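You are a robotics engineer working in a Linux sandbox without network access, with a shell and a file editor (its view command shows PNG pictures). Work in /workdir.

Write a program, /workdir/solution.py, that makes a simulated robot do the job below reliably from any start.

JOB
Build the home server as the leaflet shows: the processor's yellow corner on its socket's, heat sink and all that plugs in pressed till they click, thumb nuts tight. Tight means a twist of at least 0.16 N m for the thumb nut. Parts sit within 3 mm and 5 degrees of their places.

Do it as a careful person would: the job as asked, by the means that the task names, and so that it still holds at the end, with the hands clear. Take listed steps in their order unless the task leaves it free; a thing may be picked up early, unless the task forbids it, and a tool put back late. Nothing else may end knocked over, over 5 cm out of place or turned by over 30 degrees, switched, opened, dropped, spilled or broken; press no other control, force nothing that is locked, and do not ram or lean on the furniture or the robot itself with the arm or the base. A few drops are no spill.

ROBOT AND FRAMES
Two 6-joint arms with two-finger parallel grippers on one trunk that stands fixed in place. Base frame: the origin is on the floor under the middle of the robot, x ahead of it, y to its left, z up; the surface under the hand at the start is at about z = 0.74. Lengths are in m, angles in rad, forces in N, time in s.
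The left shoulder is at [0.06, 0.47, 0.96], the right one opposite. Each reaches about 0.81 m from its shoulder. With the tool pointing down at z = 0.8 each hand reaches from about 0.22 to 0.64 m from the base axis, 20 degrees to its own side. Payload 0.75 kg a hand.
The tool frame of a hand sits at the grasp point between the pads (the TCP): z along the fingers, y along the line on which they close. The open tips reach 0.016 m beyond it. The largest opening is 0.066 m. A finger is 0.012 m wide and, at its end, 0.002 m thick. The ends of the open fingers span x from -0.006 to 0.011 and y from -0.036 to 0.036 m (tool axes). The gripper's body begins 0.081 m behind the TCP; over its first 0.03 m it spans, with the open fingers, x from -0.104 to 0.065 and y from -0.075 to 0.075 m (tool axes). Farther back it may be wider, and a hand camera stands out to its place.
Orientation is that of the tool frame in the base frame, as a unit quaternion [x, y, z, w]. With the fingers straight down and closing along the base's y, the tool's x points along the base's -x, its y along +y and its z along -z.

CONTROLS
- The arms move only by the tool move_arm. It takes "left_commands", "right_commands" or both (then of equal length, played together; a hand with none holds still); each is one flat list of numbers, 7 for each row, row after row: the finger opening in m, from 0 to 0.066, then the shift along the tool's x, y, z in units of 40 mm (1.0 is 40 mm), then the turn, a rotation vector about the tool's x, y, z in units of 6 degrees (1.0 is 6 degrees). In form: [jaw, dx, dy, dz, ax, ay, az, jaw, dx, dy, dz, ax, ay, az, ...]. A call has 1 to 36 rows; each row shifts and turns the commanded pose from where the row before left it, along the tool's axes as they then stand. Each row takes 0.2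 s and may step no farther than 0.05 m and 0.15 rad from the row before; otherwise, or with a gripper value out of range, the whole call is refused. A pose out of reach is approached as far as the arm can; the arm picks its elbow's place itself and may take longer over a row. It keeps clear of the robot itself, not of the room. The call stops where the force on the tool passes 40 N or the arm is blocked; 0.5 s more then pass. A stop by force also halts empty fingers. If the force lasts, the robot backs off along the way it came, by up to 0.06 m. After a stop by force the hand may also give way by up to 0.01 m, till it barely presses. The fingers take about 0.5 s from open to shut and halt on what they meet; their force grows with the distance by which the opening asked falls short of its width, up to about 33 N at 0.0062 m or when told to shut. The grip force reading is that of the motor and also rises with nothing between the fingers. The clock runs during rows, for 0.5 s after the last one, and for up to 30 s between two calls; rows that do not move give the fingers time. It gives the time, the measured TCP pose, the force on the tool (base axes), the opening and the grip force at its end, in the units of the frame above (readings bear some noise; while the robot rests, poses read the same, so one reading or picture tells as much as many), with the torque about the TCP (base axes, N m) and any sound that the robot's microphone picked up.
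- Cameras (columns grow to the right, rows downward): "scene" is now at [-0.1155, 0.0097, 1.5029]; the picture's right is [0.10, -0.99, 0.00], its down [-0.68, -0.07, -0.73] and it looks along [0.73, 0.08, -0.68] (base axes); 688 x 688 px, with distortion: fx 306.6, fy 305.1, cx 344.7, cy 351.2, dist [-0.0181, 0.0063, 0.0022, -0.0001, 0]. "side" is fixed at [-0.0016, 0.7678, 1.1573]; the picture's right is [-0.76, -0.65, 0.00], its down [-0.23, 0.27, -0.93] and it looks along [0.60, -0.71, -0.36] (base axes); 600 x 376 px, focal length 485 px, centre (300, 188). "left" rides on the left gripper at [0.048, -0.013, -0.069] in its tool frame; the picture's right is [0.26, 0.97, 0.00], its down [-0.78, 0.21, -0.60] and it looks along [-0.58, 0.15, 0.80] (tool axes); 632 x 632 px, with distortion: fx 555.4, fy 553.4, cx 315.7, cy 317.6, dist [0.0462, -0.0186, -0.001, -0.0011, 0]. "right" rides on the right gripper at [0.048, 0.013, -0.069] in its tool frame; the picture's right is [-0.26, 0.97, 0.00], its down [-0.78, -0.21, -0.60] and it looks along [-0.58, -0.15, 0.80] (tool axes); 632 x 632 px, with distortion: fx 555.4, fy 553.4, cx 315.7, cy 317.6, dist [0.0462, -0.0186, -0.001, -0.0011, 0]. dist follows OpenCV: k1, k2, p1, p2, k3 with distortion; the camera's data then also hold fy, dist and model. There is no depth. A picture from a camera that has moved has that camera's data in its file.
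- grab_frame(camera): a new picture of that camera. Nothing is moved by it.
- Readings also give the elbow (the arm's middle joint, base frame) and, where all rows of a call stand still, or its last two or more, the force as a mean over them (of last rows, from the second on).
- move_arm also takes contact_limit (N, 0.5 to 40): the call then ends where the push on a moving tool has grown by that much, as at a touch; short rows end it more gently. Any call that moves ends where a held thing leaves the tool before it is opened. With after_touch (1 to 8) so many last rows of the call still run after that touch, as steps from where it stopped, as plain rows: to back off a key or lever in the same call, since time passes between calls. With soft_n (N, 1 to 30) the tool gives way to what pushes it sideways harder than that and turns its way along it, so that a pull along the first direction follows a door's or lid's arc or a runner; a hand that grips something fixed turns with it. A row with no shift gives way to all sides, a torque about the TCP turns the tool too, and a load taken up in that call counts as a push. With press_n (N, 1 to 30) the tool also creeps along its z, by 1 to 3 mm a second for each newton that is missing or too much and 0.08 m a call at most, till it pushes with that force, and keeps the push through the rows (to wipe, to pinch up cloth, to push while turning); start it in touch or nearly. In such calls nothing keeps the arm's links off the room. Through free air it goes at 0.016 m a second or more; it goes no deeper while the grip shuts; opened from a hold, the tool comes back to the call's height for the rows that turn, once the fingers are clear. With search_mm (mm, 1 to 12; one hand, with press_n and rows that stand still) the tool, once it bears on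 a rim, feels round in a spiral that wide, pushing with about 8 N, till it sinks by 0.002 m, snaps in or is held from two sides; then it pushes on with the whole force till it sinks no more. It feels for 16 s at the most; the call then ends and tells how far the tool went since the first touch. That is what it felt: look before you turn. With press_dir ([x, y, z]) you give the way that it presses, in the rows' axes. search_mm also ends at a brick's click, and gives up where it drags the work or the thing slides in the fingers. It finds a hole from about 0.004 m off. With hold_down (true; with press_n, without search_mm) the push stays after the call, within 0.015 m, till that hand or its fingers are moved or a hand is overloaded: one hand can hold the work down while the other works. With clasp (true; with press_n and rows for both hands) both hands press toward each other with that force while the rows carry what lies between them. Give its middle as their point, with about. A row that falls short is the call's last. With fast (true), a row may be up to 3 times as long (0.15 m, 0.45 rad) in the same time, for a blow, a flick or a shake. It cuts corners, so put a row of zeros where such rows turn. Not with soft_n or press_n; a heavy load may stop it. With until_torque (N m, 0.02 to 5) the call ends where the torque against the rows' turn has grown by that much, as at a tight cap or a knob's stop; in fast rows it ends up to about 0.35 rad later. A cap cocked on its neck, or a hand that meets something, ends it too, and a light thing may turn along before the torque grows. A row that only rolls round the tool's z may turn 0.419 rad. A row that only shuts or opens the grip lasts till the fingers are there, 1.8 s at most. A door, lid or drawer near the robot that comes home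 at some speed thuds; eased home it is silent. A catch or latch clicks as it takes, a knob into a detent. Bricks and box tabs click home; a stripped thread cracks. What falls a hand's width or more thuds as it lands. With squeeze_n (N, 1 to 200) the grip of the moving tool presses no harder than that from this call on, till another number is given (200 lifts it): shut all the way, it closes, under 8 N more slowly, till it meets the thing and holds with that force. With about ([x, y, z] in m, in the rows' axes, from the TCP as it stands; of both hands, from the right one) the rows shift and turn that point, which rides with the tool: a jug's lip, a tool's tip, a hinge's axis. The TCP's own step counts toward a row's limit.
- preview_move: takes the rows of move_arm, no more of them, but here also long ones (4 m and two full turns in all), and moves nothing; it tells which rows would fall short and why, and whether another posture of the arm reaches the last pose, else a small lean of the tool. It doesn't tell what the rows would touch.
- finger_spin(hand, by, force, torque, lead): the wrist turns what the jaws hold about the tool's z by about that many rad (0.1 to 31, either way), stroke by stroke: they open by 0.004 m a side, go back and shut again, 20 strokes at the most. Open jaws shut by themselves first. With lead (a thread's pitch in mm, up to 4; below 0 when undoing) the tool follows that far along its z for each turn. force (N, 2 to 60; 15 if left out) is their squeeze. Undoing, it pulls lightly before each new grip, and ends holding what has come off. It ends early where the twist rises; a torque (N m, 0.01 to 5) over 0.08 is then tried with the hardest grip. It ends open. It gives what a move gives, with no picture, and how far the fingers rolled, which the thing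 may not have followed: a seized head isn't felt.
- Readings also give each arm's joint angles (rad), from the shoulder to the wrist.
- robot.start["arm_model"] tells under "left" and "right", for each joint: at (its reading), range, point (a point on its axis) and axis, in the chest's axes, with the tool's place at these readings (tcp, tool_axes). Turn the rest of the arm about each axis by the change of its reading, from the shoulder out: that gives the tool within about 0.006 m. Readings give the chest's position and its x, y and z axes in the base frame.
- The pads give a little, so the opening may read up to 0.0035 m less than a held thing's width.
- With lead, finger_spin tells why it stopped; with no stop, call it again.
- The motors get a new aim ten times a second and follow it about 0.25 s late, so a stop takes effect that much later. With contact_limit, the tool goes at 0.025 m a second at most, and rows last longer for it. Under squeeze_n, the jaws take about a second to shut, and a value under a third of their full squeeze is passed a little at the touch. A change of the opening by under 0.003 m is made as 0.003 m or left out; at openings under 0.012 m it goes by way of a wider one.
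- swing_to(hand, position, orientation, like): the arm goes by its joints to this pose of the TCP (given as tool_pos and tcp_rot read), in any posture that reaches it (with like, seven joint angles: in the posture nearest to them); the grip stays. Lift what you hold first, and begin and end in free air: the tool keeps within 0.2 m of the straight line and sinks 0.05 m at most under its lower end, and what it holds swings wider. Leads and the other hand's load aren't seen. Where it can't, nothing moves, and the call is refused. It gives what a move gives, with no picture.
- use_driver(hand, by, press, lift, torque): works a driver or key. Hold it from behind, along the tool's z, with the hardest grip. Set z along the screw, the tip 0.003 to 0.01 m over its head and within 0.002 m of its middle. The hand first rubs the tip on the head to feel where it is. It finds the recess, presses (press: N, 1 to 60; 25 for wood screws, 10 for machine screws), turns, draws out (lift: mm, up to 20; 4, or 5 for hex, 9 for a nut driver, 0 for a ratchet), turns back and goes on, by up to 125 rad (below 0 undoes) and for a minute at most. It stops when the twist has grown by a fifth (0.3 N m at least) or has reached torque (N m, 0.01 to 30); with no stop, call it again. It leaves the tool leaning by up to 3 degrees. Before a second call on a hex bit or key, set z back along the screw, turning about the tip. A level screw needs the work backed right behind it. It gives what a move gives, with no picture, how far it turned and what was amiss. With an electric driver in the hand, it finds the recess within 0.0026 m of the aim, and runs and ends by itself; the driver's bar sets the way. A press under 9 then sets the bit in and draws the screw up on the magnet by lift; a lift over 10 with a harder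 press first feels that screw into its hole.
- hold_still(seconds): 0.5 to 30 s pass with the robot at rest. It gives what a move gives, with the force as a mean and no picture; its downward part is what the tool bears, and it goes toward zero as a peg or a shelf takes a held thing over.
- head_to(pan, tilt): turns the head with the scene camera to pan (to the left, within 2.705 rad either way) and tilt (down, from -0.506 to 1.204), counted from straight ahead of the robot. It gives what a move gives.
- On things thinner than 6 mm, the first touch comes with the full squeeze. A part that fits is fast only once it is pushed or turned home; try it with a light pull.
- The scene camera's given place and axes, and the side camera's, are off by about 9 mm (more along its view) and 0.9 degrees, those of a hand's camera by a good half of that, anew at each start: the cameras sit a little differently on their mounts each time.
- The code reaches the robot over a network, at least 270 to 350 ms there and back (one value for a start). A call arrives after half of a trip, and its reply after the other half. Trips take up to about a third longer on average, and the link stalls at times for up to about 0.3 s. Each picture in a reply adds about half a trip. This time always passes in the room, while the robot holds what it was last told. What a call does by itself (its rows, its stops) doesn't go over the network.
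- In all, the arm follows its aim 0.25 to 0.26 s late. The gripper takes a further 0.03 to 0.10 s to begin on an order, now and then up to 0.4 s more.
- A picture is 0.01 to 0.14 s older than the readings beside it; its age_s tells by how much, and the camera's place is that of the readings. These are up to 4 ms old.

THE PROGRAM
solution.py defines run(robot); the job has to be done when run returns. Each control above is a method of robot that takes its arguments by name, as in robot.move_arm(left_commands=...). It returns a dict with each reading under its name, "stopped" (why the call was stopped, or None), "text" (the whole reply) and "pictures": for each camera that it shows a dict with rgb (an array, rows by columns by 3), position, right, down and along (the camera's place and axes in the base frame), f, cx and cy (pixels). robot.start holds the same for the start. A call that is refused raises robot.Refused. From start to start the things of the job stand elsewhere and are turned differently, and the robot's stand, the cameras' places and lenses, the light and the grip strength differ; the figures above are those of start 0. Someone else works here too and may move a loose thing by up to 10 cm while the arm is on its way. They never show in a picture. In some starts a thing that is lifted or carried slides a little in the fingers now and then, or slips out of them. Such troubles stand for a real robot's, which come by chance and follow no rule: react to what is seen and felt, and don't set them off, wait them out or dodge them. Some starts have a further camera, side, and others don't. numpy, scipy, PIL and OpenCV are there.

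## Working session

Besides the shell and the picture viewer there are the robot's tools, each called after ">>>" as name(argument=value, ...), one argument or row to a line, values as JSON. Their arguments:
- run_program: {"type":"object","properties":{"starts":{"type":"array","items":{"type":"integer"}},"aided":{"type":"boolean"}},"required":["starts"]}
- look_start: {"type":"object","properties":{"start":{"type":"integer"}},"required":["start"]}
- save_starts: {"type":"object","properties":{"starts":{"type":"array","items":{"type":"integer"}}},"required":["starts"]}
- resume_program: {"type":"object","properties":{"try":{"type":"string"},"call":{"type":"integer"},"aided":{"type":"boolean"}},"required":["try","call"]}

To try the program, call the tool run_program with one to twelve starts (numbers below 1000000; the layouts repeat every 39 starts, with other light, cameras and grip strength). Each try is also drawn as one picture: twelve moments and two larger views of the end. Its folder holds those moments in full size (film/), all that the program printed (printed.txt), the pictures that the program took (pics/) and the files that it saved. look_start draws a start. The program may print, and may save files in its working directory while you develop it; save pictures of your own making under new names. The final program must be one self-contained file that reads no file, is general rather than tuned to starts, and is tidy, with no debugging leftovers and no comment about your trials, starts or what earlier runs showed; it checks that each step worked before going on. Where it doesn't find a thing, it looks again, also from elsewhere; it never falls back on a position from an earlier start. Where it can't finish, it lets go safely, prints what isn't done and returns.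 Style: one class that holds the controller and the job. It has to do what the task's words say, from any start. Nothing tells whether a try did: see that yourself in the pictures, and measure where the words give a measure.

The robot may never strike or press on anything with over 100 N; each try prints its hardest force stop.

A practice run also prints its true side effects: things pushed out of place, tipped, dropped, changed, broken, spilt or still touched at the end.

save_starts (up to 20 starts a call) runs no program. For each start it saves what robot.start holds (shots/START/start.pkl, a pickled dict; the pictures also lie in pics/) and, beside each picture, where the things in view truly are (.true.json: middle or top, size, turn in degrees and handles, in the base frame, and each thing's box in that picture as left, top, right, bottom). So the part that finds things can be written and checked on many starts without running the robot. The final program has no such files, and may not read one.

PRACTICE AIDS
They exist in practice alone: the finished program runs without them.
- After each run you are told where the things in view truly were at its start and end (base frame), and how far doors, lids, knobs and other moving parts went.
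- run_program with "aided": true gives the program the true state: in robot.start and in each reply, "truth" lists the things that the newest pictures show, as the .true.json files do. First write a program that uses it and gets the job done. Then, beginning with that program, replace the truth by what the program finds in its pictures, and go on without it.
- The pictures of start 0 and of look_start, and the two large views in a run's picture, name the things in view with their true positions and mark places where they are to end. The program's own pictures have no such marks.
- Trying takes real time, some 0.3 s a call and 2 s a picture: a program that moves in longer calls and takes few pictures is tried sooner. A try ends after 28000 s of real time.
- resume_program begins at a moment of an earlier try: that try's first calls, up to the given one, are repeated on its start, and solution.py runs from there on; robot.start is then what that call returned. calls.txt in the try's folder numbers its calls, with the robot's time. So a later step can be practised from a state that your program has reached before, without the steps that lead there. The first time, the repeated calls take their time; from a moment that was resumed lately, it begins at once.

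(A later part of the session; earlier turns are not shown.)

```bash
cd /workdir && cat src/40_vision.py
```

```text
# ---------------------------------------------------------------- seeing

def camera_pose(pic):
    u, _, vt = np.linalg.svd(np.c_[pic["right"], pic["down"], pic["along"]])
    return frame(pic["position"], u @ vt)


def pixels(pic, points):
    """Where points, given in the camera's frame, show in its picture."""
    depth = np.maximum(points[..., 2], 1e-3)
    x, y = np.clip(points[..., 0] / depth, -2, 2), np.clip(points[..., 1] / depth, -2, 2)
    k1, k2, p1, p2, k3 = pic.get("dist", np.zeros(5))
    r2 = np.minimum(x * x + y * y, 2.5)
    gain = 1 + r2 * (k1 + r2 * (k2 + r2 * k3))
    u = x * gain + 2 * p1 * x * y + p2 * (r2 + 2 * x * x)
    v = y * gain + p1 * (r2 + 2 * y * y) + 2 * p2 * x * y
    return np.stack([pic["f"] * u + pic["cx"], pic.get("fy", pic["f"]) * v + pic["cy"]], -1)


def sight_lines(pic, uv):
    lens = np.array([[pic["f"], 0, pic["cx"]], [0, pic.get("fy", pic["f"]), pic["cy"]], [0, 0, 1]])
    flat = cv2.undistortPoints(np.asarray(uv, float).reshape(-1, 1, 2), lens,
                               np.asarray(pic.get("dist", np.zeros(5)), float)).reshape(-1, 2)
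    return np.c_[flat, np.ones(len(flat))]


def brass_mask(pic):
    """Is 1 where a hand's picture has the colour of brass."""
    _, green, blue = cv2.split(smooth(pic, 1.5))
    mask = (blue < 0.56 * green) & (green > 25) & (pic["hidden"] == 0)
    return cv2.morphologyEx(mask.astype(np.uint8), cv2.MORPH_CLOSE, np.ones((11, 11)))


def likeness(pic, mask, points):
    """How well (0 to 1) the hull of points, given in the camera's frame, coincides with a patch of a mask."""
    hull = cv2.convexHull(pixels(pic, points).astype(np.int32))
    inside = cv2.fillConvexPoly(np.zeros_like(mask), hull, 1)
    fringe = cv2.dilate(inside, np.ones((15, 15))) - inside
    return min((mask & inside).sum() / (cv2.contourArea(hull) + (mask & fringe).sum() + 1), 1)


def finger_mask(pic, eye, gap):
    """Is 1 where the fingers show in a hand's picture; eye is the camera's pose in the tool's frame."""
    mask = np.zeros(pic["rgb"].shape[:2], np.uint8)
    for sign, sections in itertools.product(SIGNS, (FINGER[:2], FINGER[1:])):
        corners = [(x, sign * (gap / MM / 2 + t), z) for z, *sizes in sections for x in sizes[:2] for t in sizes[2:]]
        corners = carry(inv(eye), np.array(corners) * MM)
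        share = np.linspace(0, 1, 9)[:, None, None, None]
        points = (corners[:, None] * share + corners * (1 - share)).reshape(-1, 3)
        points = points[points[:, 2] > 0.003]
        cv2.fillConvexPoly(mask, cv2.convexHull(pixels(pic, points).astype(np.int32)), 1)
    return mask


def solid(blocks, spacing=2.5):
    """A rigid model of boxes and upright rods, with points along the edges that are to be matched."""
    low, high = bounds(blocks)
    model = {"low": low, "high": high, "round": np.array([b["round"] for b in blocks]),
             "colour": np.array([b["colour"] for b in blocks], float),
             "trust": np.array([b["trust"] for b in blocks], float), "shade": np.array([b["shade"] for b in blocks]),
             "spacing": spacing}
    size = (model["high"] - model["low"]) / MM
    which, share, along = [], [], []
    for k in np.flatnonzero(model["trust"] > 0):
        if model["round"][k]:
            count = max(10, int(np.pi * size[k, 0] / spacing))
            a = np.arange(count) * 2 * np.pi / count
            for level in (0, 1):
                which.append(np.full(count, k))
                share.append(np.c_[0.5 + 0.5 * np.cos(a), 0.5 + 0.5 * np.sin(a), np.full(count, level)])
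                along.append(np.c_[-np.sin(a), np.cos(a), np.zeros(count)])
            continue
        for axis in range(3):
            count = int(size[k, axis] / spacing / (1 + size[k, axis] / 150) + 0.4)
            for corner in ((0, 0), (0, 1), (1, 0), (1, 1)) if count else ():
                row = np.insert(np.tile(np.array(corner, float), (count, 1)), axis,
                                (np.arange(count) + 0.5) / count, 1)
                which.append(np.full(count, k))
                share.append(row)
                along.append(np.tile(np.eye(3)[axis], (count, 1)))
    model["edges"] = [np.concatenate(part) for part in (which, share, along)] if which else None
    return model


def trace(scene, lines):
    """Depth and colour of what the sight lines meet first; scene lists (model, its pose in the camera)."""
    depth = np.full(len(lines), np.inf)
    colour = np.tile(np.array(TABLE, float), (len(lines), 1))
    for model, pose in scene:
        eye = inv(pose)[:3, 3].astype(np.float32)
        way = (lines @ pose[:3, :3]).astype(np.float32)
        way[np.abs(way) < 1e-7] = 1e-7
        ends = (np.stack([model["low"].min(0), model["high"].max(0)])[:, None] - eye) / way
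        some = np.flatnonzero(ends.min(0).max(1) < ends.max(0).min(1))
        if not len(some):
            continue
        way = way[some]
        low, high = (model["low"] - eye).astype(np.float32), (model["high"] - eye).astype(np.float32)
        enter, leave = [], []
        for axis in range(3):
            a, b = low[:, axis] / way[:, axis, None], high[:, axis] / way[:, axis, None]
            enter.append(np.minimum(a, b))
            leave.append(np.maximum(a, b))
        side_in, side_out = np.maximum(enter[0], enter[1]), np.minimum(leave[0], leave[1])
        rods = model["round"]
        if rods.any():
            middle, radius = (low[rods, :2] + high[rods, :2]) / 2, (high[rods, 0] - low[rods, 0]) / 2
            square = (way[:, :2] ** 2).sum(1)[:, None]
            miss = way[:, :1] * middle[:, 1] - way[:, 1:2] * middle[:, 0]
            room = radius ** 2 * square - miss ** 2
            half, nearest = np.sqrt(np.maximum(room, 0)) / square, way[:, :2] @ middle.T / square
            side_in[:, rods], side_out[:, rods] = np.where(room > 0, nearest - half, np.inf), nearest + half
        first = np.maximum(side_in, enter[2])
        first[(first >= np.minimum(side_out, leave[2])) | (first < 0.005)] = np.inf
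        k = first.argmin(1)
        rows = np.arange(len(k))
        front = first[rows, k] < depth[some]
        end_face = enter[2][rows, k] >= side_in[rows, k]
        depth[some[front]] = first[rows, k][front]
        paint = model["colour"][k] * np.where(end_face, 1.0, model["shade"][k])[:, None]
        colour[some[front]] = np.where(paint < 1, paint * colour[some], paint)[front]
    return depth, colour


def outline(pic, model, pose, others=(), most=900):
    """The model's edge points that should show, each with its normal and the colour step across it."""
    which, share, along = model["edges"]
    eye = inv(pose)[:3, 3]
    for k in np.flatnonzero(model["round"] & (model["trust"] > 0)):
        size = model["high"][k] - model["low"][k]
        count = int(size[2] / MM / model["spacing"] / 1.5)
        away = eye[:2] - (model["low"][k, :2] + size[:2] / 2)
        if count and norm(away) > size[0]:
            for side in (-1, 1):
                a = np.arctan2(away[1], away[0]) + side * np.arccos(size[0] / 2 / norm(away))
                rim = np.tile([0.5 + 0.5 * np.cos(a), 0.5 + 0.5 * np.sin(a)], (count, 1))
                which = np.r_[which, np.full(count, k)]
                share = np.r_[share, np.c_[rim, (np.arange(count) + 0.5) / count]]
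                along = np.r_[along, np.tile([0.0, 0.0, 1.0], (count, 1))]
    points = model["low"][which] + share * (model["high"] - model["low"])[which]
    seen = carry(pose, points)
    uv = pixels(pic, seen)
    height, width = pic["rgb"].shape[:2]
    keep = (seen[:, 2] > 0.02) & (uv > 4).all(1) & (uv[:, 0] < width - 5) & (uv[:, 1] < height - 5)
    if "hidden" in pic:
        at = np.clip(uv.astype(int), 0, [width - 1, height - 1])
        keep &= pic["hidden"][at[:, 1], at[:, 0]] == 0
    keep = np.flatnonzero(keep)
    if len(keep) > 3 * most:
        keep = keep[np.random.default_rng(0).permutation(len(keep))[:3 * most]]
    which, share, points, seen, uv = which[keep], share[keep], points[keep], seen[keep], uv[keep]
    step = pixels(pic, seen + 1e-4 * along[keep] @ pose[:3, :3].T) - uv
    normal = np.c_[step[:, 1], -step[:, 0]] / np.maximum(np.linalg.norm(step, axis=1), 1e-9)[:, None]
    line, aside = seen / seen[:, 2:], np.c_[normal / pic["f"], np.zeros(len(uv))]
    scene = [*others, (model, pose)]
    depth, colour = trace(scene, np.r_[line - 1.3 * aside, line + 1.3 * aside])
    depth, colour = depth.reshape(2, -1), colour.reshape(2, -1, 3)
    gap = (depth - seen[:, 2]) / seen[:, 2]
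    change = colour[1] - colour[0]
    shiny = np.isnan(change[:, 0])
    strength = np.where(shiny, 60, np.linalg.norm(np.nan_to_num(change), axis=1))
    free = trace(scene, line)[0] > seen[:, 2] * 0.994
    good = np.flatnonzero(free & (gap.min(0) > -0.03) & (np.abs(gap).min(0) < 0.05) & (strength > 15))
    weight = model["trust"][which] * np.minimum(strength / 60, 1) * np.where(share[:, 2] == 1, 1, 0.5)
    return {"points": points[good], "normal": normal[good], "uv": uv[good], "shiny": shiny[good],
            "change": np.nan_to_num(change[good]) / strength[good, None], "weight": weight[good],
            "line": 27 * which[good] + ((share[good] > 0.01).astype(int) + (share[good] > 0.99)) @ [9, 3, 1]}


def smooth(pic, blur):
    """The picture, blurred and brought to a common brightness."""
    key = ("smooth", blur)
    if key not in pic:
        image = cv2.GaussianBlur(pic["rgb"].astype(np.float32), (0, 0), blur)
        pic[key] = image * (170 / max(float(np.percentile(image[::8, ::8], 92)), 40))
    return pic[key]


def edge_response(steps, edges):
    """How well colour steps (edges by places by 3) agree with those that the model expects."""
    size = np.linalg.norm(steps, axis=-1)
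    agree = (steps * edges["change"][:, None]).sum(-1)
    agree = agree - 0.4 * np.sqrt(np.maximum(size ** 2 - agree ** 2, 0))
    return np.maximum(np.where(edges["shiny"][:, None], 0.8 * size, agree), 0)


def candidates(pic, edges, reach, blur):
    """Offsets along each normal at which the picture has a fitting edge, and their worth (0 to 1)."""
    ticks = np.arange(-reach - 2, reach + 3, dtype=np.float32)
    at = (edges["uv"][:, None] + ticks[None, :, None] * edges["normal"][:, None]).astype(np.float32)
    tangent = (edges["normal"][:, None, ::-1] * [1, -1]).astype(np.float32)
    image = smooth(pic, blur)
    values = sum(cv2.remap(image, at + k * tangent, None, cv2.INTER_LINEAR, borderMode=cv2.BORDER_REPLICATE)
                 for k in (-1.5, 0, 1.5)) / 3
    response = edge_response((values[:, 2:] - values[:, :-2]) / 2, edges)
    before, here, after = response[:, :-2], response[:, 1:-1], response[:, 2:]
    peak = (here > before) & (here >= after)
    offset = ticks[2:-2] + np.where(peak, (after - before) / np.maximum(4 * here - 2 * before - 2 * after, 1e-6), 0)
    return offset, peak * here ** 2 / (here ** 2 + (4.0 / max(blur, 1)) ** 2)


def pixel_rates(pic, pose, edges):
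    """How far each edge point moves along its normal for a small twist of the model in its own frame."""
    seen = carry(pose, edges["points"])
    n = edges["normal"] * pic["f"] / seen[:, 2:]
    push = np.c_[n, -(n * seen[:, :2]).sum(1) / seen[:, 2]] @ pose[:3, :3]
    return np.c_[push, np.cross(edges["points"], push)]


def fit(pic, model, guess, doubt, others=(), reaches=(8, 4, 2), start=None):
    """Draws a model onto the picture's edges, from start or from the guess, whose errors have the covariance doubt.

    The points of one edge share that edge's error, so a long edge counts little more than a short one.
    Gives the pose in the camera, the information that the picture holds on it, and the share of edges found."""
    pose, belief = guess if start is None else start, np.linalg.inv(doubt)
    found = {"pose": pose, "info": np.zeros((6, 6)), "share": 0.0, "count": 0}
    for reach in reaches:
        edges = outline(pic, model, pose, others)
        if len(edges["uv"]) < 8:
            return found
        offset, worth = candidates(pic, edges, reach + 1, 0.8 if reach < 6 else 1.3)
        rates = pixel_rates(pic, pose, edges)
        drift, move = untwist(inv(guess) @ pose), np.zeros(6)
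        shared = 0.25 ** 2 + (0.15 * MM * pic["f"] / carry(pose, edges["points"])[:, 2]) ** 2
        for spread in np.geomspace(max(reach / 2, 0.7), max(reach / 6, 0.6), 6):
            near = worth * np.exp(-0.5 * ((offset - (rates @ move)[:, None]) / spread) ** 2)
            total = near.sum(1)
            aim = (near * offset).sum(1) / np.maximum(total, 1e-9)
            weight = edges["weight"] * total / (total + 0.25) / (1.5 * spread) ** 2
            weight /= 1 + shared * np.bincount(edges["line"], weight)[edges["line"]]
            info = rates.T @ (weight[:, None] * rates)
            move = np.linalg.solve(info + belief, rates.T @ (weight * aim) - belief @ drift)
        pose = pose @ twist(move)
        hit = (worth * (np.abs(offset - (rates @ move)[:, None]) < 1.2)).max(1)
        found = {"pose": pose, "info": info, "count": float(hit @ edges["weight"]), "edges": edges, "hit": hit,
                 "share": float(hit @ edges["weight"] / edges["weight"].sum())}
    return found


def gradients(pic, blur):
    key = ("gradients", blur)
    if key not in pic:
        image = smooth(pic, blur)
        pic[key] = np.stack([cv2.Sobel(image, -1, *order, ksize=3) / 8 for order in ((1, 0), (0, 1))], 2)
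    return pic[key]


def sample(edges, count):
    few = np.random.default_rng(1).permutation(len(edges["uv"]))[:count]
    return {key: value[few] for key, value in edges.items()}


def agreement(pic, edges, uv, blur):
    """The share of edges found with the edge points put at uv (edges by guesses by 2), for each guess."""
    height, width = pic["rgb"].shape[:2]
    at = np.clip(np.rint(uv).astype(np.int32), 0, [width - 1, height - 1])
    both = gradients(pic, blur)[at[..., 1], at[..., 0]]
    normal = edges["normal"].astype(np.float32)[:, None, :, None]
    across = both[:, :, 0] * normal[:, :, 0] + both[:, :, 1] * normal[:, :, 1]
    lengthwise = both[:, :, 0] * normal[:, :, 1] - both[:, :, 1] * normal[:, :, 0]
    response = np.maximum(edge_response(across, edges) - 0.7 * np.linalg.norm(lengthwise, axis=-1), 0)
    return edges["weight"] @ (response / (response + 8.0 / blur)) / edges["weight"].sum()


def seek(pic, model, pose, doubt, others=(), tries=2500, keep=3):
    """Like fit, for a guess that may be many pixels off: tries poses drawn from the doubt and fits the best."""
    edges = outline(pic, model, pose, others)
    if len(edges["uv"]) < 8:
        return fit(pic, model, pose, doubt, others)
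    random, edges = np.random.default_rng(1), sample(edges, 140)
    root = np.linalg.cholesky(doubt)
    base = pixels(pic, carry(pose, edges["points"]))
    rates = np.stack([pixels(pic, carry(pose @ twist(0.05 * column), edges["points"])) - base
                      for column in root.T], 1) / 0.05
    spread = np.sqrt((rates ** 2).sum(1).mean())
    if spread < 2.5:
        return fit(pic, model, pose, doubt, others)
    draws, shrink = random.standard_normal((tries, 6)) * 1.15, 1.0
    draws[0] = 0
    for blur in [b for b in (6.0, 3.5) if b < spread / 2.5] + [2.0]:
        score = agreement(pic, edges, base[:, None] + np.einsum("gk,ekc->egc", draws, rates), blur)
        best = draws[np.argsort(0.002 * (draws ** 2).sum(1) - score)[:25]]
        shrink = min(shrink * 0.6, 1.5 * blur / spread)
        draws = np.repeat(best, tries // 50, 0) + shrink * random.standard_normal((25 * (tries // 50), 6))
        draws[:25] = best
    starts = []
    for draw in best:
        if len(starts) < keep and all(np.abs(np.einsum("k,ekc->ec", draw - s, rates)).mean() > 2.5 for s in starts):
            starts.append(draw)
    fits = [fit(pic, model, pose, doubt, others, (8, 3), pose @ twist(root @ draw)) for draw in starts]
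    winner = max(fits, key=lambda found: found["share"])
    return fit(pic, model, pose, doubt, others, (3, 2), winner["pose"])


def scan(pic, model, camera, around, radius, swing, keep=4):
    """The likeliest poses of a thing that stands within radius of the pose around, turned by up to swing."""
    size = norm(model["high"].max(0)[:2] - model["low"].min(0)[:2]) / 2
    scale = pic["f"] / norm(carry(camera, around[:3, 3]))
    blur = round(max(size * scale / 20, radius * scale / 40, 2.5), 1)
    step = 1.4 * blur / scale
    poses = [around @ frame(axes=rot("z", yaw))
             for yaw in np.linspace(-swing, swing, 2 * int(swing * size / step / 1.3 + 1) + 1)]
    for level, count, most in ((1, int(radius / step), 8 * keep), (2, 3, keep)):
        shifts = np.array([(x, y, 0) for x, y in itertools.product(range(-count, count + 1), repeat=2)
                           if np.hypot(x, y) <= count]) @ around[:3, :3].T * step / level
        options = []
        for pose in poses:
            edges = sample(outline(pic, model, camera @ pose, most=150 * level), 130 * level)
            if len(edges["uv"]) >= 8:
                seen = carry(camera @ pose, edges["points"])[:, None] + shifts @ camera[:3, :3].T
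                score = agreement(pic, edges, pixels(pic, seen.astype(np.float32)), blur / level)
                options += [(score[k], shifted(pose, shifts[k])) for k in np.argsort(-score)[:5]]
        best = []
        for _, pose in sorted(options, key=lambda option: -option[0]):
            if len(best) < most and all(norm(apart(pose, rival) * [1, 1, 1, 0, 0, size]) > 2 * step for rival in best):
                best.append(pose)
        poses = [pose @ frame(axes=rot("z", k * 0.6 * step / size)) for pose in best for k in (-1, 0, 1)]
    return best, step
```

```bash
cd /workdir && cat src/55_stage.py
```

```text
    # ------------------------------------------------------------ finding the things

    def overview(self):
        """Finds the chassis and the two trays beside it in a picture from the head; gives that picture."""
        for attempt, (pan, tilt) in enumerate(((0, 0), (0, 0.85), (0.2, 0.7), (-0.2, 0.95))):
            for side in SIDES:
                self.park(side, 0.36 + 0.05 * attempt)
            if attempt:
                self.call("head_to", pan=pan, tilt=tilt)
            for name in ("scene camera", "chassis", *TRAYS):
                self.value.pop(name, None)
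                self.parent[name] = None
            pic = self.look("scene")
            if self.hunt(pic, "chassis", lying(0.47, 0, 0), 0.22) and all(
                    self.hunt(pic, tray, lying(0.47, self.where("chassis")[1, 3] + aside, 0), 0.2)
                    for tray, aside in zip(TRAYS, (0.28, -0.28))):
                return pic
        raise Trouble("the chassis and its trays are not in sight")

    def near_edge(self, pic):
        """Where the bright table top begins in front of the robot."""
        ahead, aside = np.arange(0.15, 0.5, 0.002), np.arange(-0.4, 0.4, 0.01)
        points = np.stack(np.broadcast_arrays(ahead[:, None], aside, TABLE_Z), -1)
        uv = pixels(pic, carry(inv(self.where(pic["camera"])), points)).astype(np.float32)
        blue = np.percentile(cv2.remap(smooth(pic, 1.0), uv, None, cv2.INTER_LINEAR)[..., 2], 70, axis=1)
        return ahead[np.argmax(blue > 0.75 * blue.max())]

    def survey(self):
        """Finds the things and the table's edge, and lets each hand learn its errors by looking at them."""
        self.parent.update({name: part["on"] for name, part in PARTS.items()})
        self.nested = set(PARTS) - {"clear cover"}
        pic = self.overview()
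        for name, part in PARTS.items():
            self.believe(name, spot(part["home"]), spread_of((0.4, 0.4, 0.2, 0.2, 0.2, 0.4)), part["on"])
        for side, tray, inward in zip(SIDES, TRAYS, (-DEG, DEG)):
            for distance, heading, tilt in ((0.34, 20, 0), (0.25, -80, 0), (0.25, 110, 0), (0.25, 30, 35)):
                if self.vantage(side, self.where(tray)[:3, 3] + 0.03 * UP, distance, heading * inward, tilt * DEG):
                    self.locate(self.look(side), tray)
            self.find(side, "chassis")
            self.learn_friction(side)
            self.park(side)
        self.find("right", "clear cover")
        self.table_edge = self.near_edge(pic)
        self.home = {name: self.where(name) for name in ("chassis", *TRAYS)}

    def look_for(self, side, name, place, turn=0, tilt=0):
        """Looks for a thing from over a place, and tells whether it was found; a nut's stance shows best aslant."""
        support, kind, outward = self.parent[name], kind_of(name), place - self.chain[side]["point"][1]
        distance, least = {"chassis": (0.33, 0.4), "cover": (0.38, 0.62)}.get(kind, (0.27, 0.4))
        heading, tilt = np.arctan2(outward[1], outward[0]) + turn * DEG, 20 if kind == "nut" else tilt
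        if not self.vantage(side, place + 0.02 * UP, distance, heading, tilt * DEG):
            return False
        pic, doubts = self.look(side), [spread_of((s, s, 0, 0, 0, s / 2)) for s in (0.5, 6)]
        if support:
            self.locate(pic, support, 0.3)
        if kind == "nut":
            return (self.entered(name) and self.see(pic, name, doubts[:1], 0.5)) or self.hunt_nut(pic, name)
        share = self.see(pic, name, doubts, least)
        return share > 0.65 or self.hunt(pic, name, self.where(name), 0.14, max(share + 0.1, 0.5)) or share > 0

    def find(self, side, name):
        """Looks for a thing from above, and from other sides if need be, till it is found."""
        place = self.where(name)[:3, 3]
        if not any(self.look_for(side, name, place, *view) for view in ((0, 0), (60, 10), (-60, 10))):
            raise Trouble(f"the {name} is not to be found")

    def hand_at(self, name, place):
        """The hand that is to take a part from a place: the one that fits it or, for a far nut, the nearer one."""
        side = hand_for(name)
        own, others = (norm((place - self.chain[hand]["point"][1])[:2]) for hand in (side, other(side)))
        return other(side) if kind_of(name) == "nut" and own > max(others, 0.58) else side

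    def track_down(self, name):
        """Finds a part anew; a nut may have rolled anywhere on the table."""
        sweep = [np.array([x, y, TABLE_Z]) for y in (0.15, -0.15, 0.35, -0.35) for x in (0.33, 0.55)]
        for place in (self.where(name)[:3, 3], *sweep) if kind_of(name) == "nut" else ():
            self.park(other(self.hand_at(name, place)))
            if self.look_for(self.hand_at(name, place), name, place):
                break
        side = self.hand_at(name, self.where(name)[:3, 3])
        self.park(other(side))
        self.find(side, name)

    # ------------------------------------------------------------ sliding the chassis and the trays

    def holds_on(self, side, name, path, opening):
        """The ways for a hand to hold a thing: how many poses of its path each can follow, a merit, and the grip."""
        riders = [part for part in PARTS if self.parent[part] == name]
        room, passing = (self.clearance(side, points[points[:, 2] > TABLE_Z + 0.015], opening)
                         for points in (self.obstacles(), self.obstacles(ignore=[name, *riders])))
        options = []
        for grip, cost in handles_of(name):
            eases = []
            for pose in path:
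                angles = self.solve(side, pose @ grip)
                if angles is None or ease_of(self.chain[side], angles) < 0.15:
                    break
                eases.append(ease_of(self.chain[side], angles))
            approach = [path[0] @ grip @ frame((0, 0, -back)) for back in (0, 0.025, 0.05)]
            merit = self.merit(side, approach, room) if eases else 0
            if merit > 0:
                count = next((k for k in range(len(eases)) if passing(path[k] @ grip) < 0.004), len(eases))
                options.append((count, merit + min(eases) - cost, grip))
        return options

    def choose_holds(self, sides, name, path, opening):
        """Grips for one hand, or for two that keep apart, and how many poses of the path they can follow."""
        hand = hand_blocks("left", opening)
        boxes, points = bounds(hand), skin(hand, 15)
        teams = itertools.product(*(self.holds_on(side, name, path, opening) for side in sides))
        for team in sorted(teams, key=lambda team: (-min(hold[0] for hold in team), -sum(hold[1] for hold in team))):
            count, grips = min(hold[0] for hold in team), [hold[2] for hold in team]
            if count < min(3, len(path)):
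                break
            spans = [(pose @ grips[0] - pose @ grips[-1])[1, 3] for pose in path[:count]]
            left, right = path[0] @ grips[0], path[0] @ grips[-1]
            if len(sides) == 1 or (min(spans) > 0.1 and room_around(boxes, left, carry(right, points)) >= 0.03):
                return count, dict(zip(sides, grips))
        raise Trouble(f"the {name} cannot be taken hold of")

    def haul(self, sides, path):
        """Leads what the hands hold along a path, learning on the way how hard each must pull; ends at a snag."""
        grips = {side: inv(path[0]) @ self.where(side) for side in sides}
        pulls = {side: np.zeros(3) for side in sides}
        for k, pose in enumerate(path[1:] + path[-1:] * 4, 2):
            postures = {side: self.solve(side, pose @ grips[side]) for side in sides}
            if any(angles is None for angles in postures.values()):
                return
            aims = {side: [self.aims_for(side, [postures[side]])[0] + self.strain(side, PINCH, pulls[side])]
                    for side in sides}
            if self.play(aims, step=0.007, still=0)["stopped"] or min(self.gap[side] for side in sides) < 0.001:
                return
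            misses = {side: (carry(pose @ grips[side], PINCH) - carry(self.where(side), PINCH))[:2] for side in sides}
            worst = max(norm(miss) for miss in misses.values())
            if (k >= len(path) and worst < 0.004) or worst > 0.032:
                return
            for side, miss in misses.items():
                give = jacobian(self.chain[side], self.true_angles(side))[:2]
                more = 0.8 * np.linalg.solve(give / STIFFNESS @ give.T, miss)
                pull = pulls[side][:2] + more * min(1, 6 / max(norm(more), 1))
                pulls[side][:2] = pull * min(1, 20 / max(norm(pull), 1))

    def footing(self, sides):
        """A level frame that goes along with what these hands hold."""
        tools = [self.where(side) for side in sides]
        points = np.array([carry(tool, PINCH) for tool in tools])
        across = points[0] - points[1] if len(sides) == 2 else tools[0][:3, 1]
        return lying(*points.mean(0)[:2], np.arctan2(across[1], across[0]))

    def shove(self, name, *goals):
        """Slides the chassis with both hands, or a tray with one, by way of these poses."""
        sides = SIDES if name == "chassis" else (SIDES[TRAYS.index(name)],)
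        path = [self.where(name)]
        for start, goal in itertools.pairwise((path[0], *goals)):
            span = apart(goal, start)
            count = int((norm(span[:2]) + 0.13 * abs(span[5])) / 0.018) + 1
            path += [between(start, goal, k / count) for k in range(1, count + 1)]
        opening = 0.032 if name == "chassis" else 0.014
        for side in SIDES:
            self.park(side)
        count, grips = self.choose_holds(sides, name, path, opening)
        for side in sides:
            self.reach_for(side, name, grips[side], opening)
        for side in sides:
            self.set_jaw(side, 0)
        before = inv(self.footing(sides)) @ self.where(name)
        self.haul(sides, path[:count])
        for side in sides:
            self.relax(side)
        self.value[name] = self.footing(sides) @ before
        self.loosen(name, spread_of((3, 3, 0, 0, 0, 1.5)))
        for side in sides:
            self.set_jaw(side, opening)
            self.back_off(side)
        for side in sides[::-1]:
            self.park(side)
        self.locate(self.look("scene"), name, 0.3)

    def slide(self, name, goal, within, turn=np.pi):
        """Shoves a thing till it is within this distance and turn of goal."""
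        for _ in range(5):
            miss = apart(goal, self.where(name))
            if norm(miss[:2]) < within and abs(miss[5]) < turn:
                return
            self.shove(name, goal)
        raise Trouble(f"the {name} does not slide into place")

    def make_room(self, low, high):
        """Slides the trays outward till the table is clear from y = low to y = high."""
        for name, sign, limit in zip(TRAYS, (1, -1), (high, low)):
            for _ in range(3):
                tray = self.where(name)
                need = sign * (limit - inner_rim(tray, sign))
                if need < 0.006:
                    break
                way = [shifted(tray, (0, sign * (need + 0.006), 0))]
                if name == "cover tray":
                    self.straighten_cover()
                    if self.home[name][1, 3] - way[0][1, 3] > 0.02:
                        # Out at the table's end the tray only passes along the front, clear of what stands behind.
                        nearer = (min(0, self.table_edge + 0.1 - tray[0, 3]), 0, 0)
                        way = [shifted(tray, nearer), shifted(way[0], nearer)]
                self.shove(name, *way)

    def make_way(self, name):
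        """Slides the parts tray farther out if the chassis leaves the hand no room to take a part from it."""
        if self.parent[name] == "parts tray" and name != "processor":
            if self.choose_grip("left", name, self.where(name))[0] < 0:
                self.make_room(np.inf, self.where("chassis")[1, 3] + 0.17)

    def straighten_cover(self):
        """Lays a cover that hangs over its tray's rim back in the middle."""
        name, home = "clear cover", spot(PARTS["clear cover"]["home"])
        off = untwist(inv(home) @ self.value[name])
        if self.parent[name] == "cover tray" and norm(off[:2]) + 0.1 * abs(wrap(off[5], np.pi)) > 0.018:
            self.park("left")
            self.fetch("right", name, "cover tray", home)
            self.set_down("right", name)

    def spare_reach(self, name, chassis):
        """How much farther off a part's seat could be for its hand, with the chassis at this pose."""
        kind = kind_of(name)
        place = carry(chassis, np.array(PARTS[name]["seat"]) * MM * (kind in REACH))
        return REACH.get(kind, 0.556) - norm((place - self.chain[hand_for(name)]["point"][1])[:2])

    def work_place(self, names, ahead, margin):
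        """The pose for the chassis at which the first of these parts, and most after it, are in reach."""
        def worth(place):
            spares = [self.spare_reach(name, place) for name in names]
            served = len(list(itertools.takewhile(lambda spare: spare >= margin, spares)))
            return served, min(spares[0], margin), -abs(place[1, 3] - self.home["chassis"][1, 3])

        height = self.where("chassis")[2, 3]
        return max((lying(ahead, y, -np.pi / 2, height) for y in np.arange(-0.1, 0.14, 0.003)), key=worth)

    def turn_chassis(self, work):
        """Turns the chassis round, well back from the table's edge and clear of the trays."""
        aside = max(inner_rim(self.where("cover tray"), -1) + 0.158, work[1, 3] - 0.035)
        pivot = (max(0.4, self.table_edge + 0.15), aside, work[2, 3])
        self.make_room(min(work[1, 3] - 0.124, aside - 0.158), max(work[1, 3] + 0.124, aside + 0.158))
        self.slide("chassis", frame(pivot, self.where("chassis")[:3, :3]), 0.012)
        self.slide("chassis", frame(pivot, work[:3, :3]), 0.03, 15 * DEG)

    def stage(self, names):
        """Stands the chassis square on the table where the first of these parts is in reach."""
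        ahead = max(0.365, self.table_edge + 0.1)
        for attempt in range(6):
            chassis = self.where("chassis")
            askew, beyond = abs(wrap(yaw_of(chassis) + np.pi / 2)), chassis[0, 3] - ahead
            if askew < 7 * DEG and -0.015 < beyond < 0.025 and self.spare_reach(names[0], chassis) > 0:
                return
            work = self.work_place(names, ahead, 0.008 + 0.003 * attempt)
            if askew > 22 * DEG:
                self.turn_chassis(work)
            self.make_room(work[1, 3] - 0.124, work[1, 3] + 0.124)
            self.shove("chassis", work)
        raise Trouble("the chassis does not slide into place")

    def tidy_up(self):
        """Slides the trays back to where they stood, with the server between them."""
        astray = [name for name in TRAYS if norm(apart(self.home[name], self.where(name))[:2]) > 0.03]
        rims = [inner_rim(self.home[name], sign) for name, sign in zip(TRAYS, (1, -1))]
        chassis = self.where("chassis")
        if astray and not rims[1] + 0.11 < chassis[1, 3] < rims[0] - 0.11:
            self.slide("chassis", shifted(chassis, (0, np.mean(rims) - chassis[1, 3], 0)), 0.02)
        for name, sign, rim in zip(TRAYS, (1, -1), rims):
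            if name in astray:
                short = max(0, sign * (self.where("chassis")[1, 3] - rim) + 0.124)
                goal, tray = shifted(self.home[name], (0, sign * short, 0)), self.where(name)
                self.shove(name, shifted(goal, (tray[0, 3] - goal[0, 3], 0, 0)), goal)
                self.slide(name, goal, 0.018, 15 * DEG)
```

```bash
cd /workdir && cat src/60_parts.py
```

```text
    # ------------------------------------------------------------ taking a part

    def merit(self, side, poses, room):
        """How well the tool can pass through these poses; below 0 if it cannot."""
        postures = [self.solve(side, pose) for pose in poses]
        if any(angles is None for angles in postures):
            return -9.0
        ease = min(ease_of(self.chain[side], angles) for angles in postures)
        twisted = max(0.1 * abs(angles[3]) + 0.02 * abs(angles[5]) for angles in postures)
        space = min(room(pose) for pose in poses)
        return min(ease, 0.7) - twisted + min(space, 0.012) / 0.012 if space > 0.002 else space / 0.004 - 1.5

    def choose_grip(self, side, name, place):
        """The best grip for taking a part to place: its merit, the grip, its width, and the place, turned to suit."""
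        kind, entry = kind_of(name), PARTS[name]["entry"] * MM
        points = self.obstacles(ignore=(name,))
        if kind == "processor":
            points = points[points[:, 2] > TABLE_Z + 0.027]
        rises = (0.04, entry / 2, entry + 0.024) if kind == "tube" else (0, entry / 2, entry + 0.012)
        start, options = self.where(name), []
        for grip, width, cost in grips_of(name, name in self.nested):
            room = self.clearance(side, points, width + 0.009)
            taking = [(self.merit(side, (pose, raised(pose, 0.03), pose @ frame((0, 0, -0.04))), room), turn)
                      for turn in turns_of(name) for pose in [start @ turn @ grip]]
            putting = [(self.merit(side, [raised(place @ turn @ grip, rise) for rise in rises], room), turn)
                       for turn in turns_of(name)]
            (take, first), (put, second) = (max(ways, key=lambda way: way[0]) for ways in (taking, putting))
            options.append((min(take, put) + 0.2 * max(take, put) - cost, min(take, put),
                            first @ grip, width, place @ second @ inv(first)))
        return max(options, key=lambda option: option[0])[1:]

    def reach_for(self, side, name, grip, opening):
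        """Takes the open fingers round a thing, after a last look at it from just short of there."""
        kind = kind_of(name)
        standoffs = [self.where(name) @ grip @ frame((0, 0, -back)) for back in (0.06, 0.05, 0.04)]
        self.jaw[side] = opening
        self.travel(side, next((pose for pose in standoffs if self.solve(side, pose) is not None), standoffs[-1]))
        pic = self.look(side)
        shares = [self.see(pic, self.parent[name] or name, [spread_of((1.5, 1.5, 0, 0, 0, 0.4))], 0.35)]
        if name in PARTS:
            shares.append(self.see(pic, name, [spread_of((s, s, 0, 0, 0, s)) for s in (0.3, 3)]))
        if shares[-1] < PLAINLY.get(kind, 0) and name not in self.confirmed:
            raise Trouble(f"the {name} is not where it was")
        if name == "processor" and not self.mark_agrees(pic):
            raise Trouble("the processor's yellow corner is not where it was")
        goal = self.where(name) @ grip
        self.settle(side, goal @ frame((0, 0, -0.032)), within=2 * MM, height=4 * MM)
        fine = kind in (*TRAYS, "processor", "nut")
        self.glide(side, raised(goal, fine * 0.003))
        if not self.settle(side, goal, within=1.5 * MM, height=0.7 * MM if fine else 2 * MM):
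            raise Trouble(f"the fingers do not get round the {name}")

    def back_off(self, side, by=0.05):
        """Draws the open fingers straight back."""
        tool = self.where(side)
        path = self.straight(side, tool @ frame((0, 0, -by))) or self.lifted(side, tool, tool[2, 3] + by)
        self.drive(side, path, step=0.015)

    def play_in_hand(self, name, sigmas):
        return doubt_in(self.value[name], spread_of(sigmas))

    def fetch(self, side, name, support, place):
        """Takes hold of a part with a grip that also suits the place on a support that it is bound for."""
        merit, grip, width, goal = self.choose_grip(side, name, self.where(support) @ place)
        if merit < -2:
            raise Trouble(f"the {side} hand has no good grip on the {name}")
        self.bound[name] = support, inv(self.where(support)) @ goal
        self.reach_for(side, name, grip, width + 0.012)
        self.set_jaw(side, 0)
        if not abs(self.gap[side] - width) < 0.0024:
            self.set_jaw(side, width + 0.012)
            raise Trouble(f"the fingers missed the {name}")
        # The pads centre and square the part, but leave it free to slide between them.
        error = untwist(inv(self.where(side)) @ self.where(name) @ grip) * [1, 0, 1, 0, 1, 0]
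        self.believe(name, twist(error) @ inv(grip), 0, side)
        self.loosen(name, self.play_in_hand(name, (0.7, 0.3, 0.7, 0.4, 0.6, 0.6)))
        self.nested.discard(name)
        self.held[side] = name
        if not self.entered(name):
            self.lift(side, 0.045 if kind_of(name) == "tube" else 0.028, step=0.008)
            self.check_hold(side)

    def still_holds(self, side):
        name = self.held[side]
        return self.gap[side] > max(min(PARTS[name]["size"][:2]) * MM * (name != "clear cover") - 0.005, 0.0015)

    def check_hold(self, side):
        if not self.still_holds(side):
            raise Trouble(f"the {self.held[side]} has slipped out of the fingers")

    # ------------------------------------------------------------ putting it in its place

    def goal_of(self, name):
        support, place = self.bound[name]
        return self.where(support) @ place

    def bound_for_seat(self, name):
        support, place = self.bound[name]
        return support == "chassis" and norm((place - spot(PARTS[name]["seat"]))[:2, 3]) < 0.005

    def tool_for(self, name, rise):
        """The tool's pose that has the held part this high over its goal."""
        return raised(self.goal_of(name), rise) @ inv(self.value[name])

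    def rise_of(self, name):
        return self.where(name)[2, 3] - self.goal_of(name)[2, 3]

    def overhang(self, name):
        """How far the fingertips reach below a held part."""
        return 0.017 - self.value[name][2, 3]

    def entered(self, name):
        """Whether a part has got into its guides or onto its post."""
        off = carry(inv(self.where("chassis") @ spot(PARTS[name]["seat"])), self.where(name)[:3, 3])
        return norm(off[:2]) < (7 if kind_of(name) == "tube" else 4) * MM and off[2] < (PARTS[name]["entry"] - 2) * MM

    def watch(self, side, name, turn=0):
        """Takes the idle hand to where its camera sees, from the side, how a part goes in."""
        kind, inward = kind_of(name), -1 if side == "left" else 1
        if kind in REACH:
            distance, heading, tilt = {"tube": (0.3, 50, 25), "cover": (0.36, 60, 20), "nut": (0.32, 90, 40)}[kind]
            target = carry(self.where("chassis"), np.array([*PARTS[name]["seat"][:2], 125]) * MM)
        else:
            distance, heading, tilt = 0.42, 90, 30
            target = self.where("chassis")[:3, 3] + 0.06 * UP
        weight = 0.6 if kind == "tube" else 2
        if not self.vantage(side, target, distance, inward * (heading + turn) * DEG, tilt * DEG, weight):
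            raise Trouble(f"the {side} hand finds no place to watch from")

    def hover(self, name):
        """The tool's pose from which a held part is lined up; a nut must not hide its post, and a tube may slide."""
        return self.tool_for(name, (PARTS[name]["entry"] + {"nut": 30, "tube": 26}.get(kind_of(name), 14)) * MM)

    def suit_goal(self, side, name):
        """Turns a held part's goal to suit the way it lies in the fingers; tells whether the hand gets there."""
        support, place = self.bound[name]
        options = []
        for turn in turns_of(name):
            self.bound[name] = support, place @ turn
            poses = [between(self.tool_for(name, 0), self.hover(name), share) for share in
                     ((0.3, 1) if self.bound_for_seat(name) else (0, 0.3))]
            options.append((self.merit(side, poses, lambda pose: 1), place @ turn))
        merit, place = max(options, key=lambda option: option[0])
        self.bound[name] = support, place
        return merit > 0

    def carry_over(self, side, name):
        """Brings a held part to just over its seat, with the other hand watching."""
        if kind_of(name) in REACH:
            self.travel(side, self.hover(name))
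            self.watch(other(side), name, 75 * (kind_of(name) == "tube"))
        elif norm(apart(self.hover(name), self.where(side))[:2]) > 0.02:
            for over in self.lifted(side, self.hover(name), self.tool_for(name, 0.145)[2, 3])[-1:]:
                self.travel(side, forward(self.chain[side], over + self.value[f"{side} joints"]), over)
        self.check_hold(side)
        if not self.locate(self.look(other(side)), "chassis", 0.3):
            raise Trouble("the chassis is not where it was")
        if norm(apart(self.hover(name), self.where(side))[:3]) > 0.02:
            self.travel(side, self.hover(name))

    def sight(self, side, name):
        """Finds out by eye how a held part lies in the fingers, and where its seat is; gives the share of it seen."""
        kind = kind_of(name)
        eye = side if kind in ("processor", "heat sink", "nut") else other(side)
        self.check_hold(side)
        for camera in (eye,) if kind == "tube" else dict.fromkeys((side, eye)):
            pic = self.look(camera)
            self.see(pic, "chassis", least=0.33)
        return self.see_in_hand(pic, name)

    def see_in_hand(self, pic, name):
        slides = [self.play_in_hand(name, (s, 0.05, s, 0.05, t, 0.05)) for s, t in ((0.2, 0.2), (3, 3), (8, 5))]
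        return self.see(pic, name, slides, enough=0.92)

    def line_up(self, side, name, turns):
        """Puts a held part just over its seat; a tube's end is looked at from two sides."""
        for turn, rise, within in zip(turns, (0.006, 0.003), (1.5 * MM, 0.7 * MM)):
            if kind_of(name) == "tube":
                self.watch(other(side), name, turn)
            if self.sight(side, name) > 0.6 or turn == turns[-1]:
                rise += max(PARTS[name]["entry"] * MM, self.overhang(name))
                near = self.settle(side, self.tool_for(name, rise), self.value[name][:3, 3], within, 2 * MM)
        if not near:
            raise Trouble(f"the {name} cannot be lined up")

    def push(self, side, name, force, wiggle=0.0, by=0.002):
        """Pushes a held part down its way, with a side force of wiggle (N) that goes round, or across, to free it."""
        angles = np.arange(9) * np.pi * (0.875 if name == "clear cover" else 0.5)
        forces = [np.array([wiggle * np.cos(a), wiggle * np.sin(a), -force]) for a in angles]
        self.bear(side, self.tool_for(name, self.rise_of(name) - by), self.value[name][:3, 3],
                  (forces if wiggle else []) + [-force * UP], guided=kind_of(name) not in ("tube", "nut"))

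    def aim_aside(self, name, misses):
        """Moves a part's goal out from its seat along a spiral, the farther the more often it has missed."""
        aside = rot("z", 2.4 * misses)[:, 0] * 0.8 * np.sqrt(max(misses - 1, 0) % 16)
        self.bound[name] = "chassis", frame((PARTS[name]["seat"] + aside) * MM, self.bound[name][1][:3, :3])

    def enter(self, side, name):
        """Lines a held part up and feels it into its guides or onto its post."""
        kind, entry = kind_of(name), PARTS[name]["entry"] * MM
        for turns in ((75, 0), (0, 75), (75, -20), (-20, 95)):
            self.aim_aside(name, self.misses * (kind != "processor"))
            self.line_up(side, name, turns)
            inside = max(entry - 0.003, 0.002, self.overhang(name) + 0.002) + 0.0015 * (kind == "nut")
            self.bear(side, self.tool_for(name, max(entry - 0.004, self.overhang(name))), self.value[name][:3, 3],
                      [0 * UP], step=0.004)
            # A tube would swivel in the fingers if it were rubbed about on its post.
            for wiggle in (0,) if kind == "tube" else (0, 2):
                if self.rise_of(name) > inside:
                    self.push(side, name, 4, wiggle)
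            if kind in PLUGS and inside < self.rise_of(name) < entry - 0.0013:
                self.push(side, name, 9, 2)
            if kind == "tube" and self.rise_of(name) <= inside:
                self.glide(side, self.tool_for(name, entry - 0.015), step=0.008, free=False)
                self.sight(side, name)
            if kind == "nut" and self.rise_of(name) <= inside + 0.0005:
                self.push(side, name, 3, 1.5)
                inside -= 0.001
            within = 0.0012 if self.overhang(name) > 0.002 else 0.0025 if kind == "nut" else 0.004
            if self.rise_of(name) <= inside and norm(apart(self.goal_of(name), self.where(name))[:2]) < within:
                return
            self.misses += 1
            self.draw_out(side, name)
        raise Trouble(f"the {name} does not go in")

    def draw_out(self, side, name):
        """Lifts a held part that has missed its seat, and may have shifted in the fingers, clear of it."""
        self.relax(side)
        self.lift(side, apart(self.hover(name), self.where(side))[2], step=0.008)
        self.loosen(name, self.play_in_hand(name, (1, 0.3, 1, 0.5, 1.5, 0.5)))

    def press_home(self, side, name):
        """Pushes a held part straight down, ever harder till it clicks, and then once more."""
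        for _ in range(4):
            if self.rise_of(name) > 0.009:
                self.push(side, name, 3, by=min(self.rise_of(name) - 0.004, 0.015))
        for force, wiggle in ((10, 0), (18, 0), (25, 0), (25, 3), (31, 0), (31, 0)):
            self.push(side, name, force, wiggle)
            if wiggle and "snap" in self.heard:
                # A part that was jogged out of its catch may have dropped back in unheard.
                self.heard += "snap"
            if self.has_clicked():
                self.push(side, name, min(force + 5, 28))
                return
        if name == "boot stick":
            self.draw_out(side, name)
            raise Trouble(f"the {name} has missed its port")

    def has_clicked(self):
        """Whether a click has been heard, and no pop of a catch letting go since."""
        return self.heard.rfind("snap") > self.heard.rfind("pop")

    def run_down(self, side, name):
        """Leads a held tube down its post as far as there is room for the hand."""
        hand, points = bounds(hand_blocks(side, self.gap[side] + 0.009)), self.in_way_of(side)
        rise = 0.05
        while rise > 0.006 and self.solve(side, self.tool_for(name, rise - 0.005)) is not None and room_around(
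                hand, self.tool_for(name, rise - 0.005), points) > 0.005:
            rise -= 0.005
        self.glide(side, self.tool_for(name, rise), step=0.01, free=False)

    def bed_down(self, side, name):
        """Leads the held cover down its posts and jiggles it till it lies on the tubes."""
        self.push(side, name, 3, by=self.rise_of(name))
        for wiggle in (2, 3, 4):
            if wiggle == 2 or self.rise_of(name) > MM:
                self.push(side, name, 3, wiggle)

    def let_go(self, side, name):
        """Opens the fingers round a part that has got to its goal."""
        support, place = self.bound[name]
        kind = kind_of(name)
        rise = 0 if kind in ("tube", "processor") else max(0.0, self.rise_of(name))
        if kind not in ("processor", "nut"):
            self.relax(side, 4 * self.has_clicked())
        self.set_jaw(side, self.gap[side] + {"card": 11, "tube": 11 if support == "chassis" else 24}.get(kind, 9) * MM)
        self.held[side] = None
        self.believe(name, raised(place, rise), spread_of((1, 1, 2, 1, 1, 1)), support)

    def set_down(self, side, name):
        """Stands a held part on the place that it is bound for, and feels it into its holder if it has one."""
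        kind = kind_of(name)
        depth = {"card": 0.019, "stick": 0.0075}.get(kind, 0)
        for _ in range(5):
            self.travel(side, self.tool_for(name, depth + 0.018))
            self.check_hold(side)
            pic = self.look(side)
            self.see(pic, self.bound[name][0], least=0.33)
            if kind != "tube":
                self.see_in_hand(pic, name)
            self.settle(side, self.tool_for(name, depth + 0.005), self.value[name][:3, 3], (1 if depth else 2) * MM)
            if not depth:
                break
            self.push(side, name, 3, 2, by=0.007)
            if self.rise_of(name) < depth - 0.003:
                break
            self.relax(side)
        self.push(side, name, 2, by=self.rise_of(name))
        self.let_go(side, name)
        self.believe(name, self.bound[name][1], spread_of((2, 2, 0.5, 0.3, 0.3, 2)), self.bound[name][0])
        self.lift(side, 0.035)

    def sits(self, camera, name):
        """Looks whether a part is in its seat; a tube that is on its post drops all the way."""
        pic = self.look(camera)
        self.see(pic, "chassis", least=0.33)
        seen = self.see(pic, name, (0.0, spread_of((2, 2, 3, 3, 3, 3))), 0.33)
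        off = untwist(inv(self.goal_of(name)) @ self.where(name)) / UNITS
        if name == "processor":
            return seen > 0 and norm(off) < 1.2 and self.mark_agrees(pic)
        within, height = {"cover": (4.5, 4.5), "tube": (3, 7)}.get(kind_of(name), (2.7, 2.7))
        return seen > 0 and norm(off[:2]) < within and abs(off[2]) < height and norm(off[3:5]) < 4.5

    def rest_for(self, name):
        """A support, and a place on it, to put a part by: its own place on its tray, a tube beside its peg.

        A nut goes on the front of the cover, where both hands reach it."""
        if kind_of(name) == "nut":
            return "chassis", spot((np.clip(self.where("chassis")[1, 3] / MM, -60, 60), -70, 130))
        return PARTS[name]["on"], spot(np.add(PARTS[name]["home"], (0, 22 * (kind_of(name) == "tube"), 0)))

    def put_by(self, side, name):
        """Frees a hand of the part that it holds."""
        if self.bound_for_seat(name):
            self.bound[name] = self.rest_for(name)
            self.suit_goal(side, name)
        self.set_down(side, name)
```

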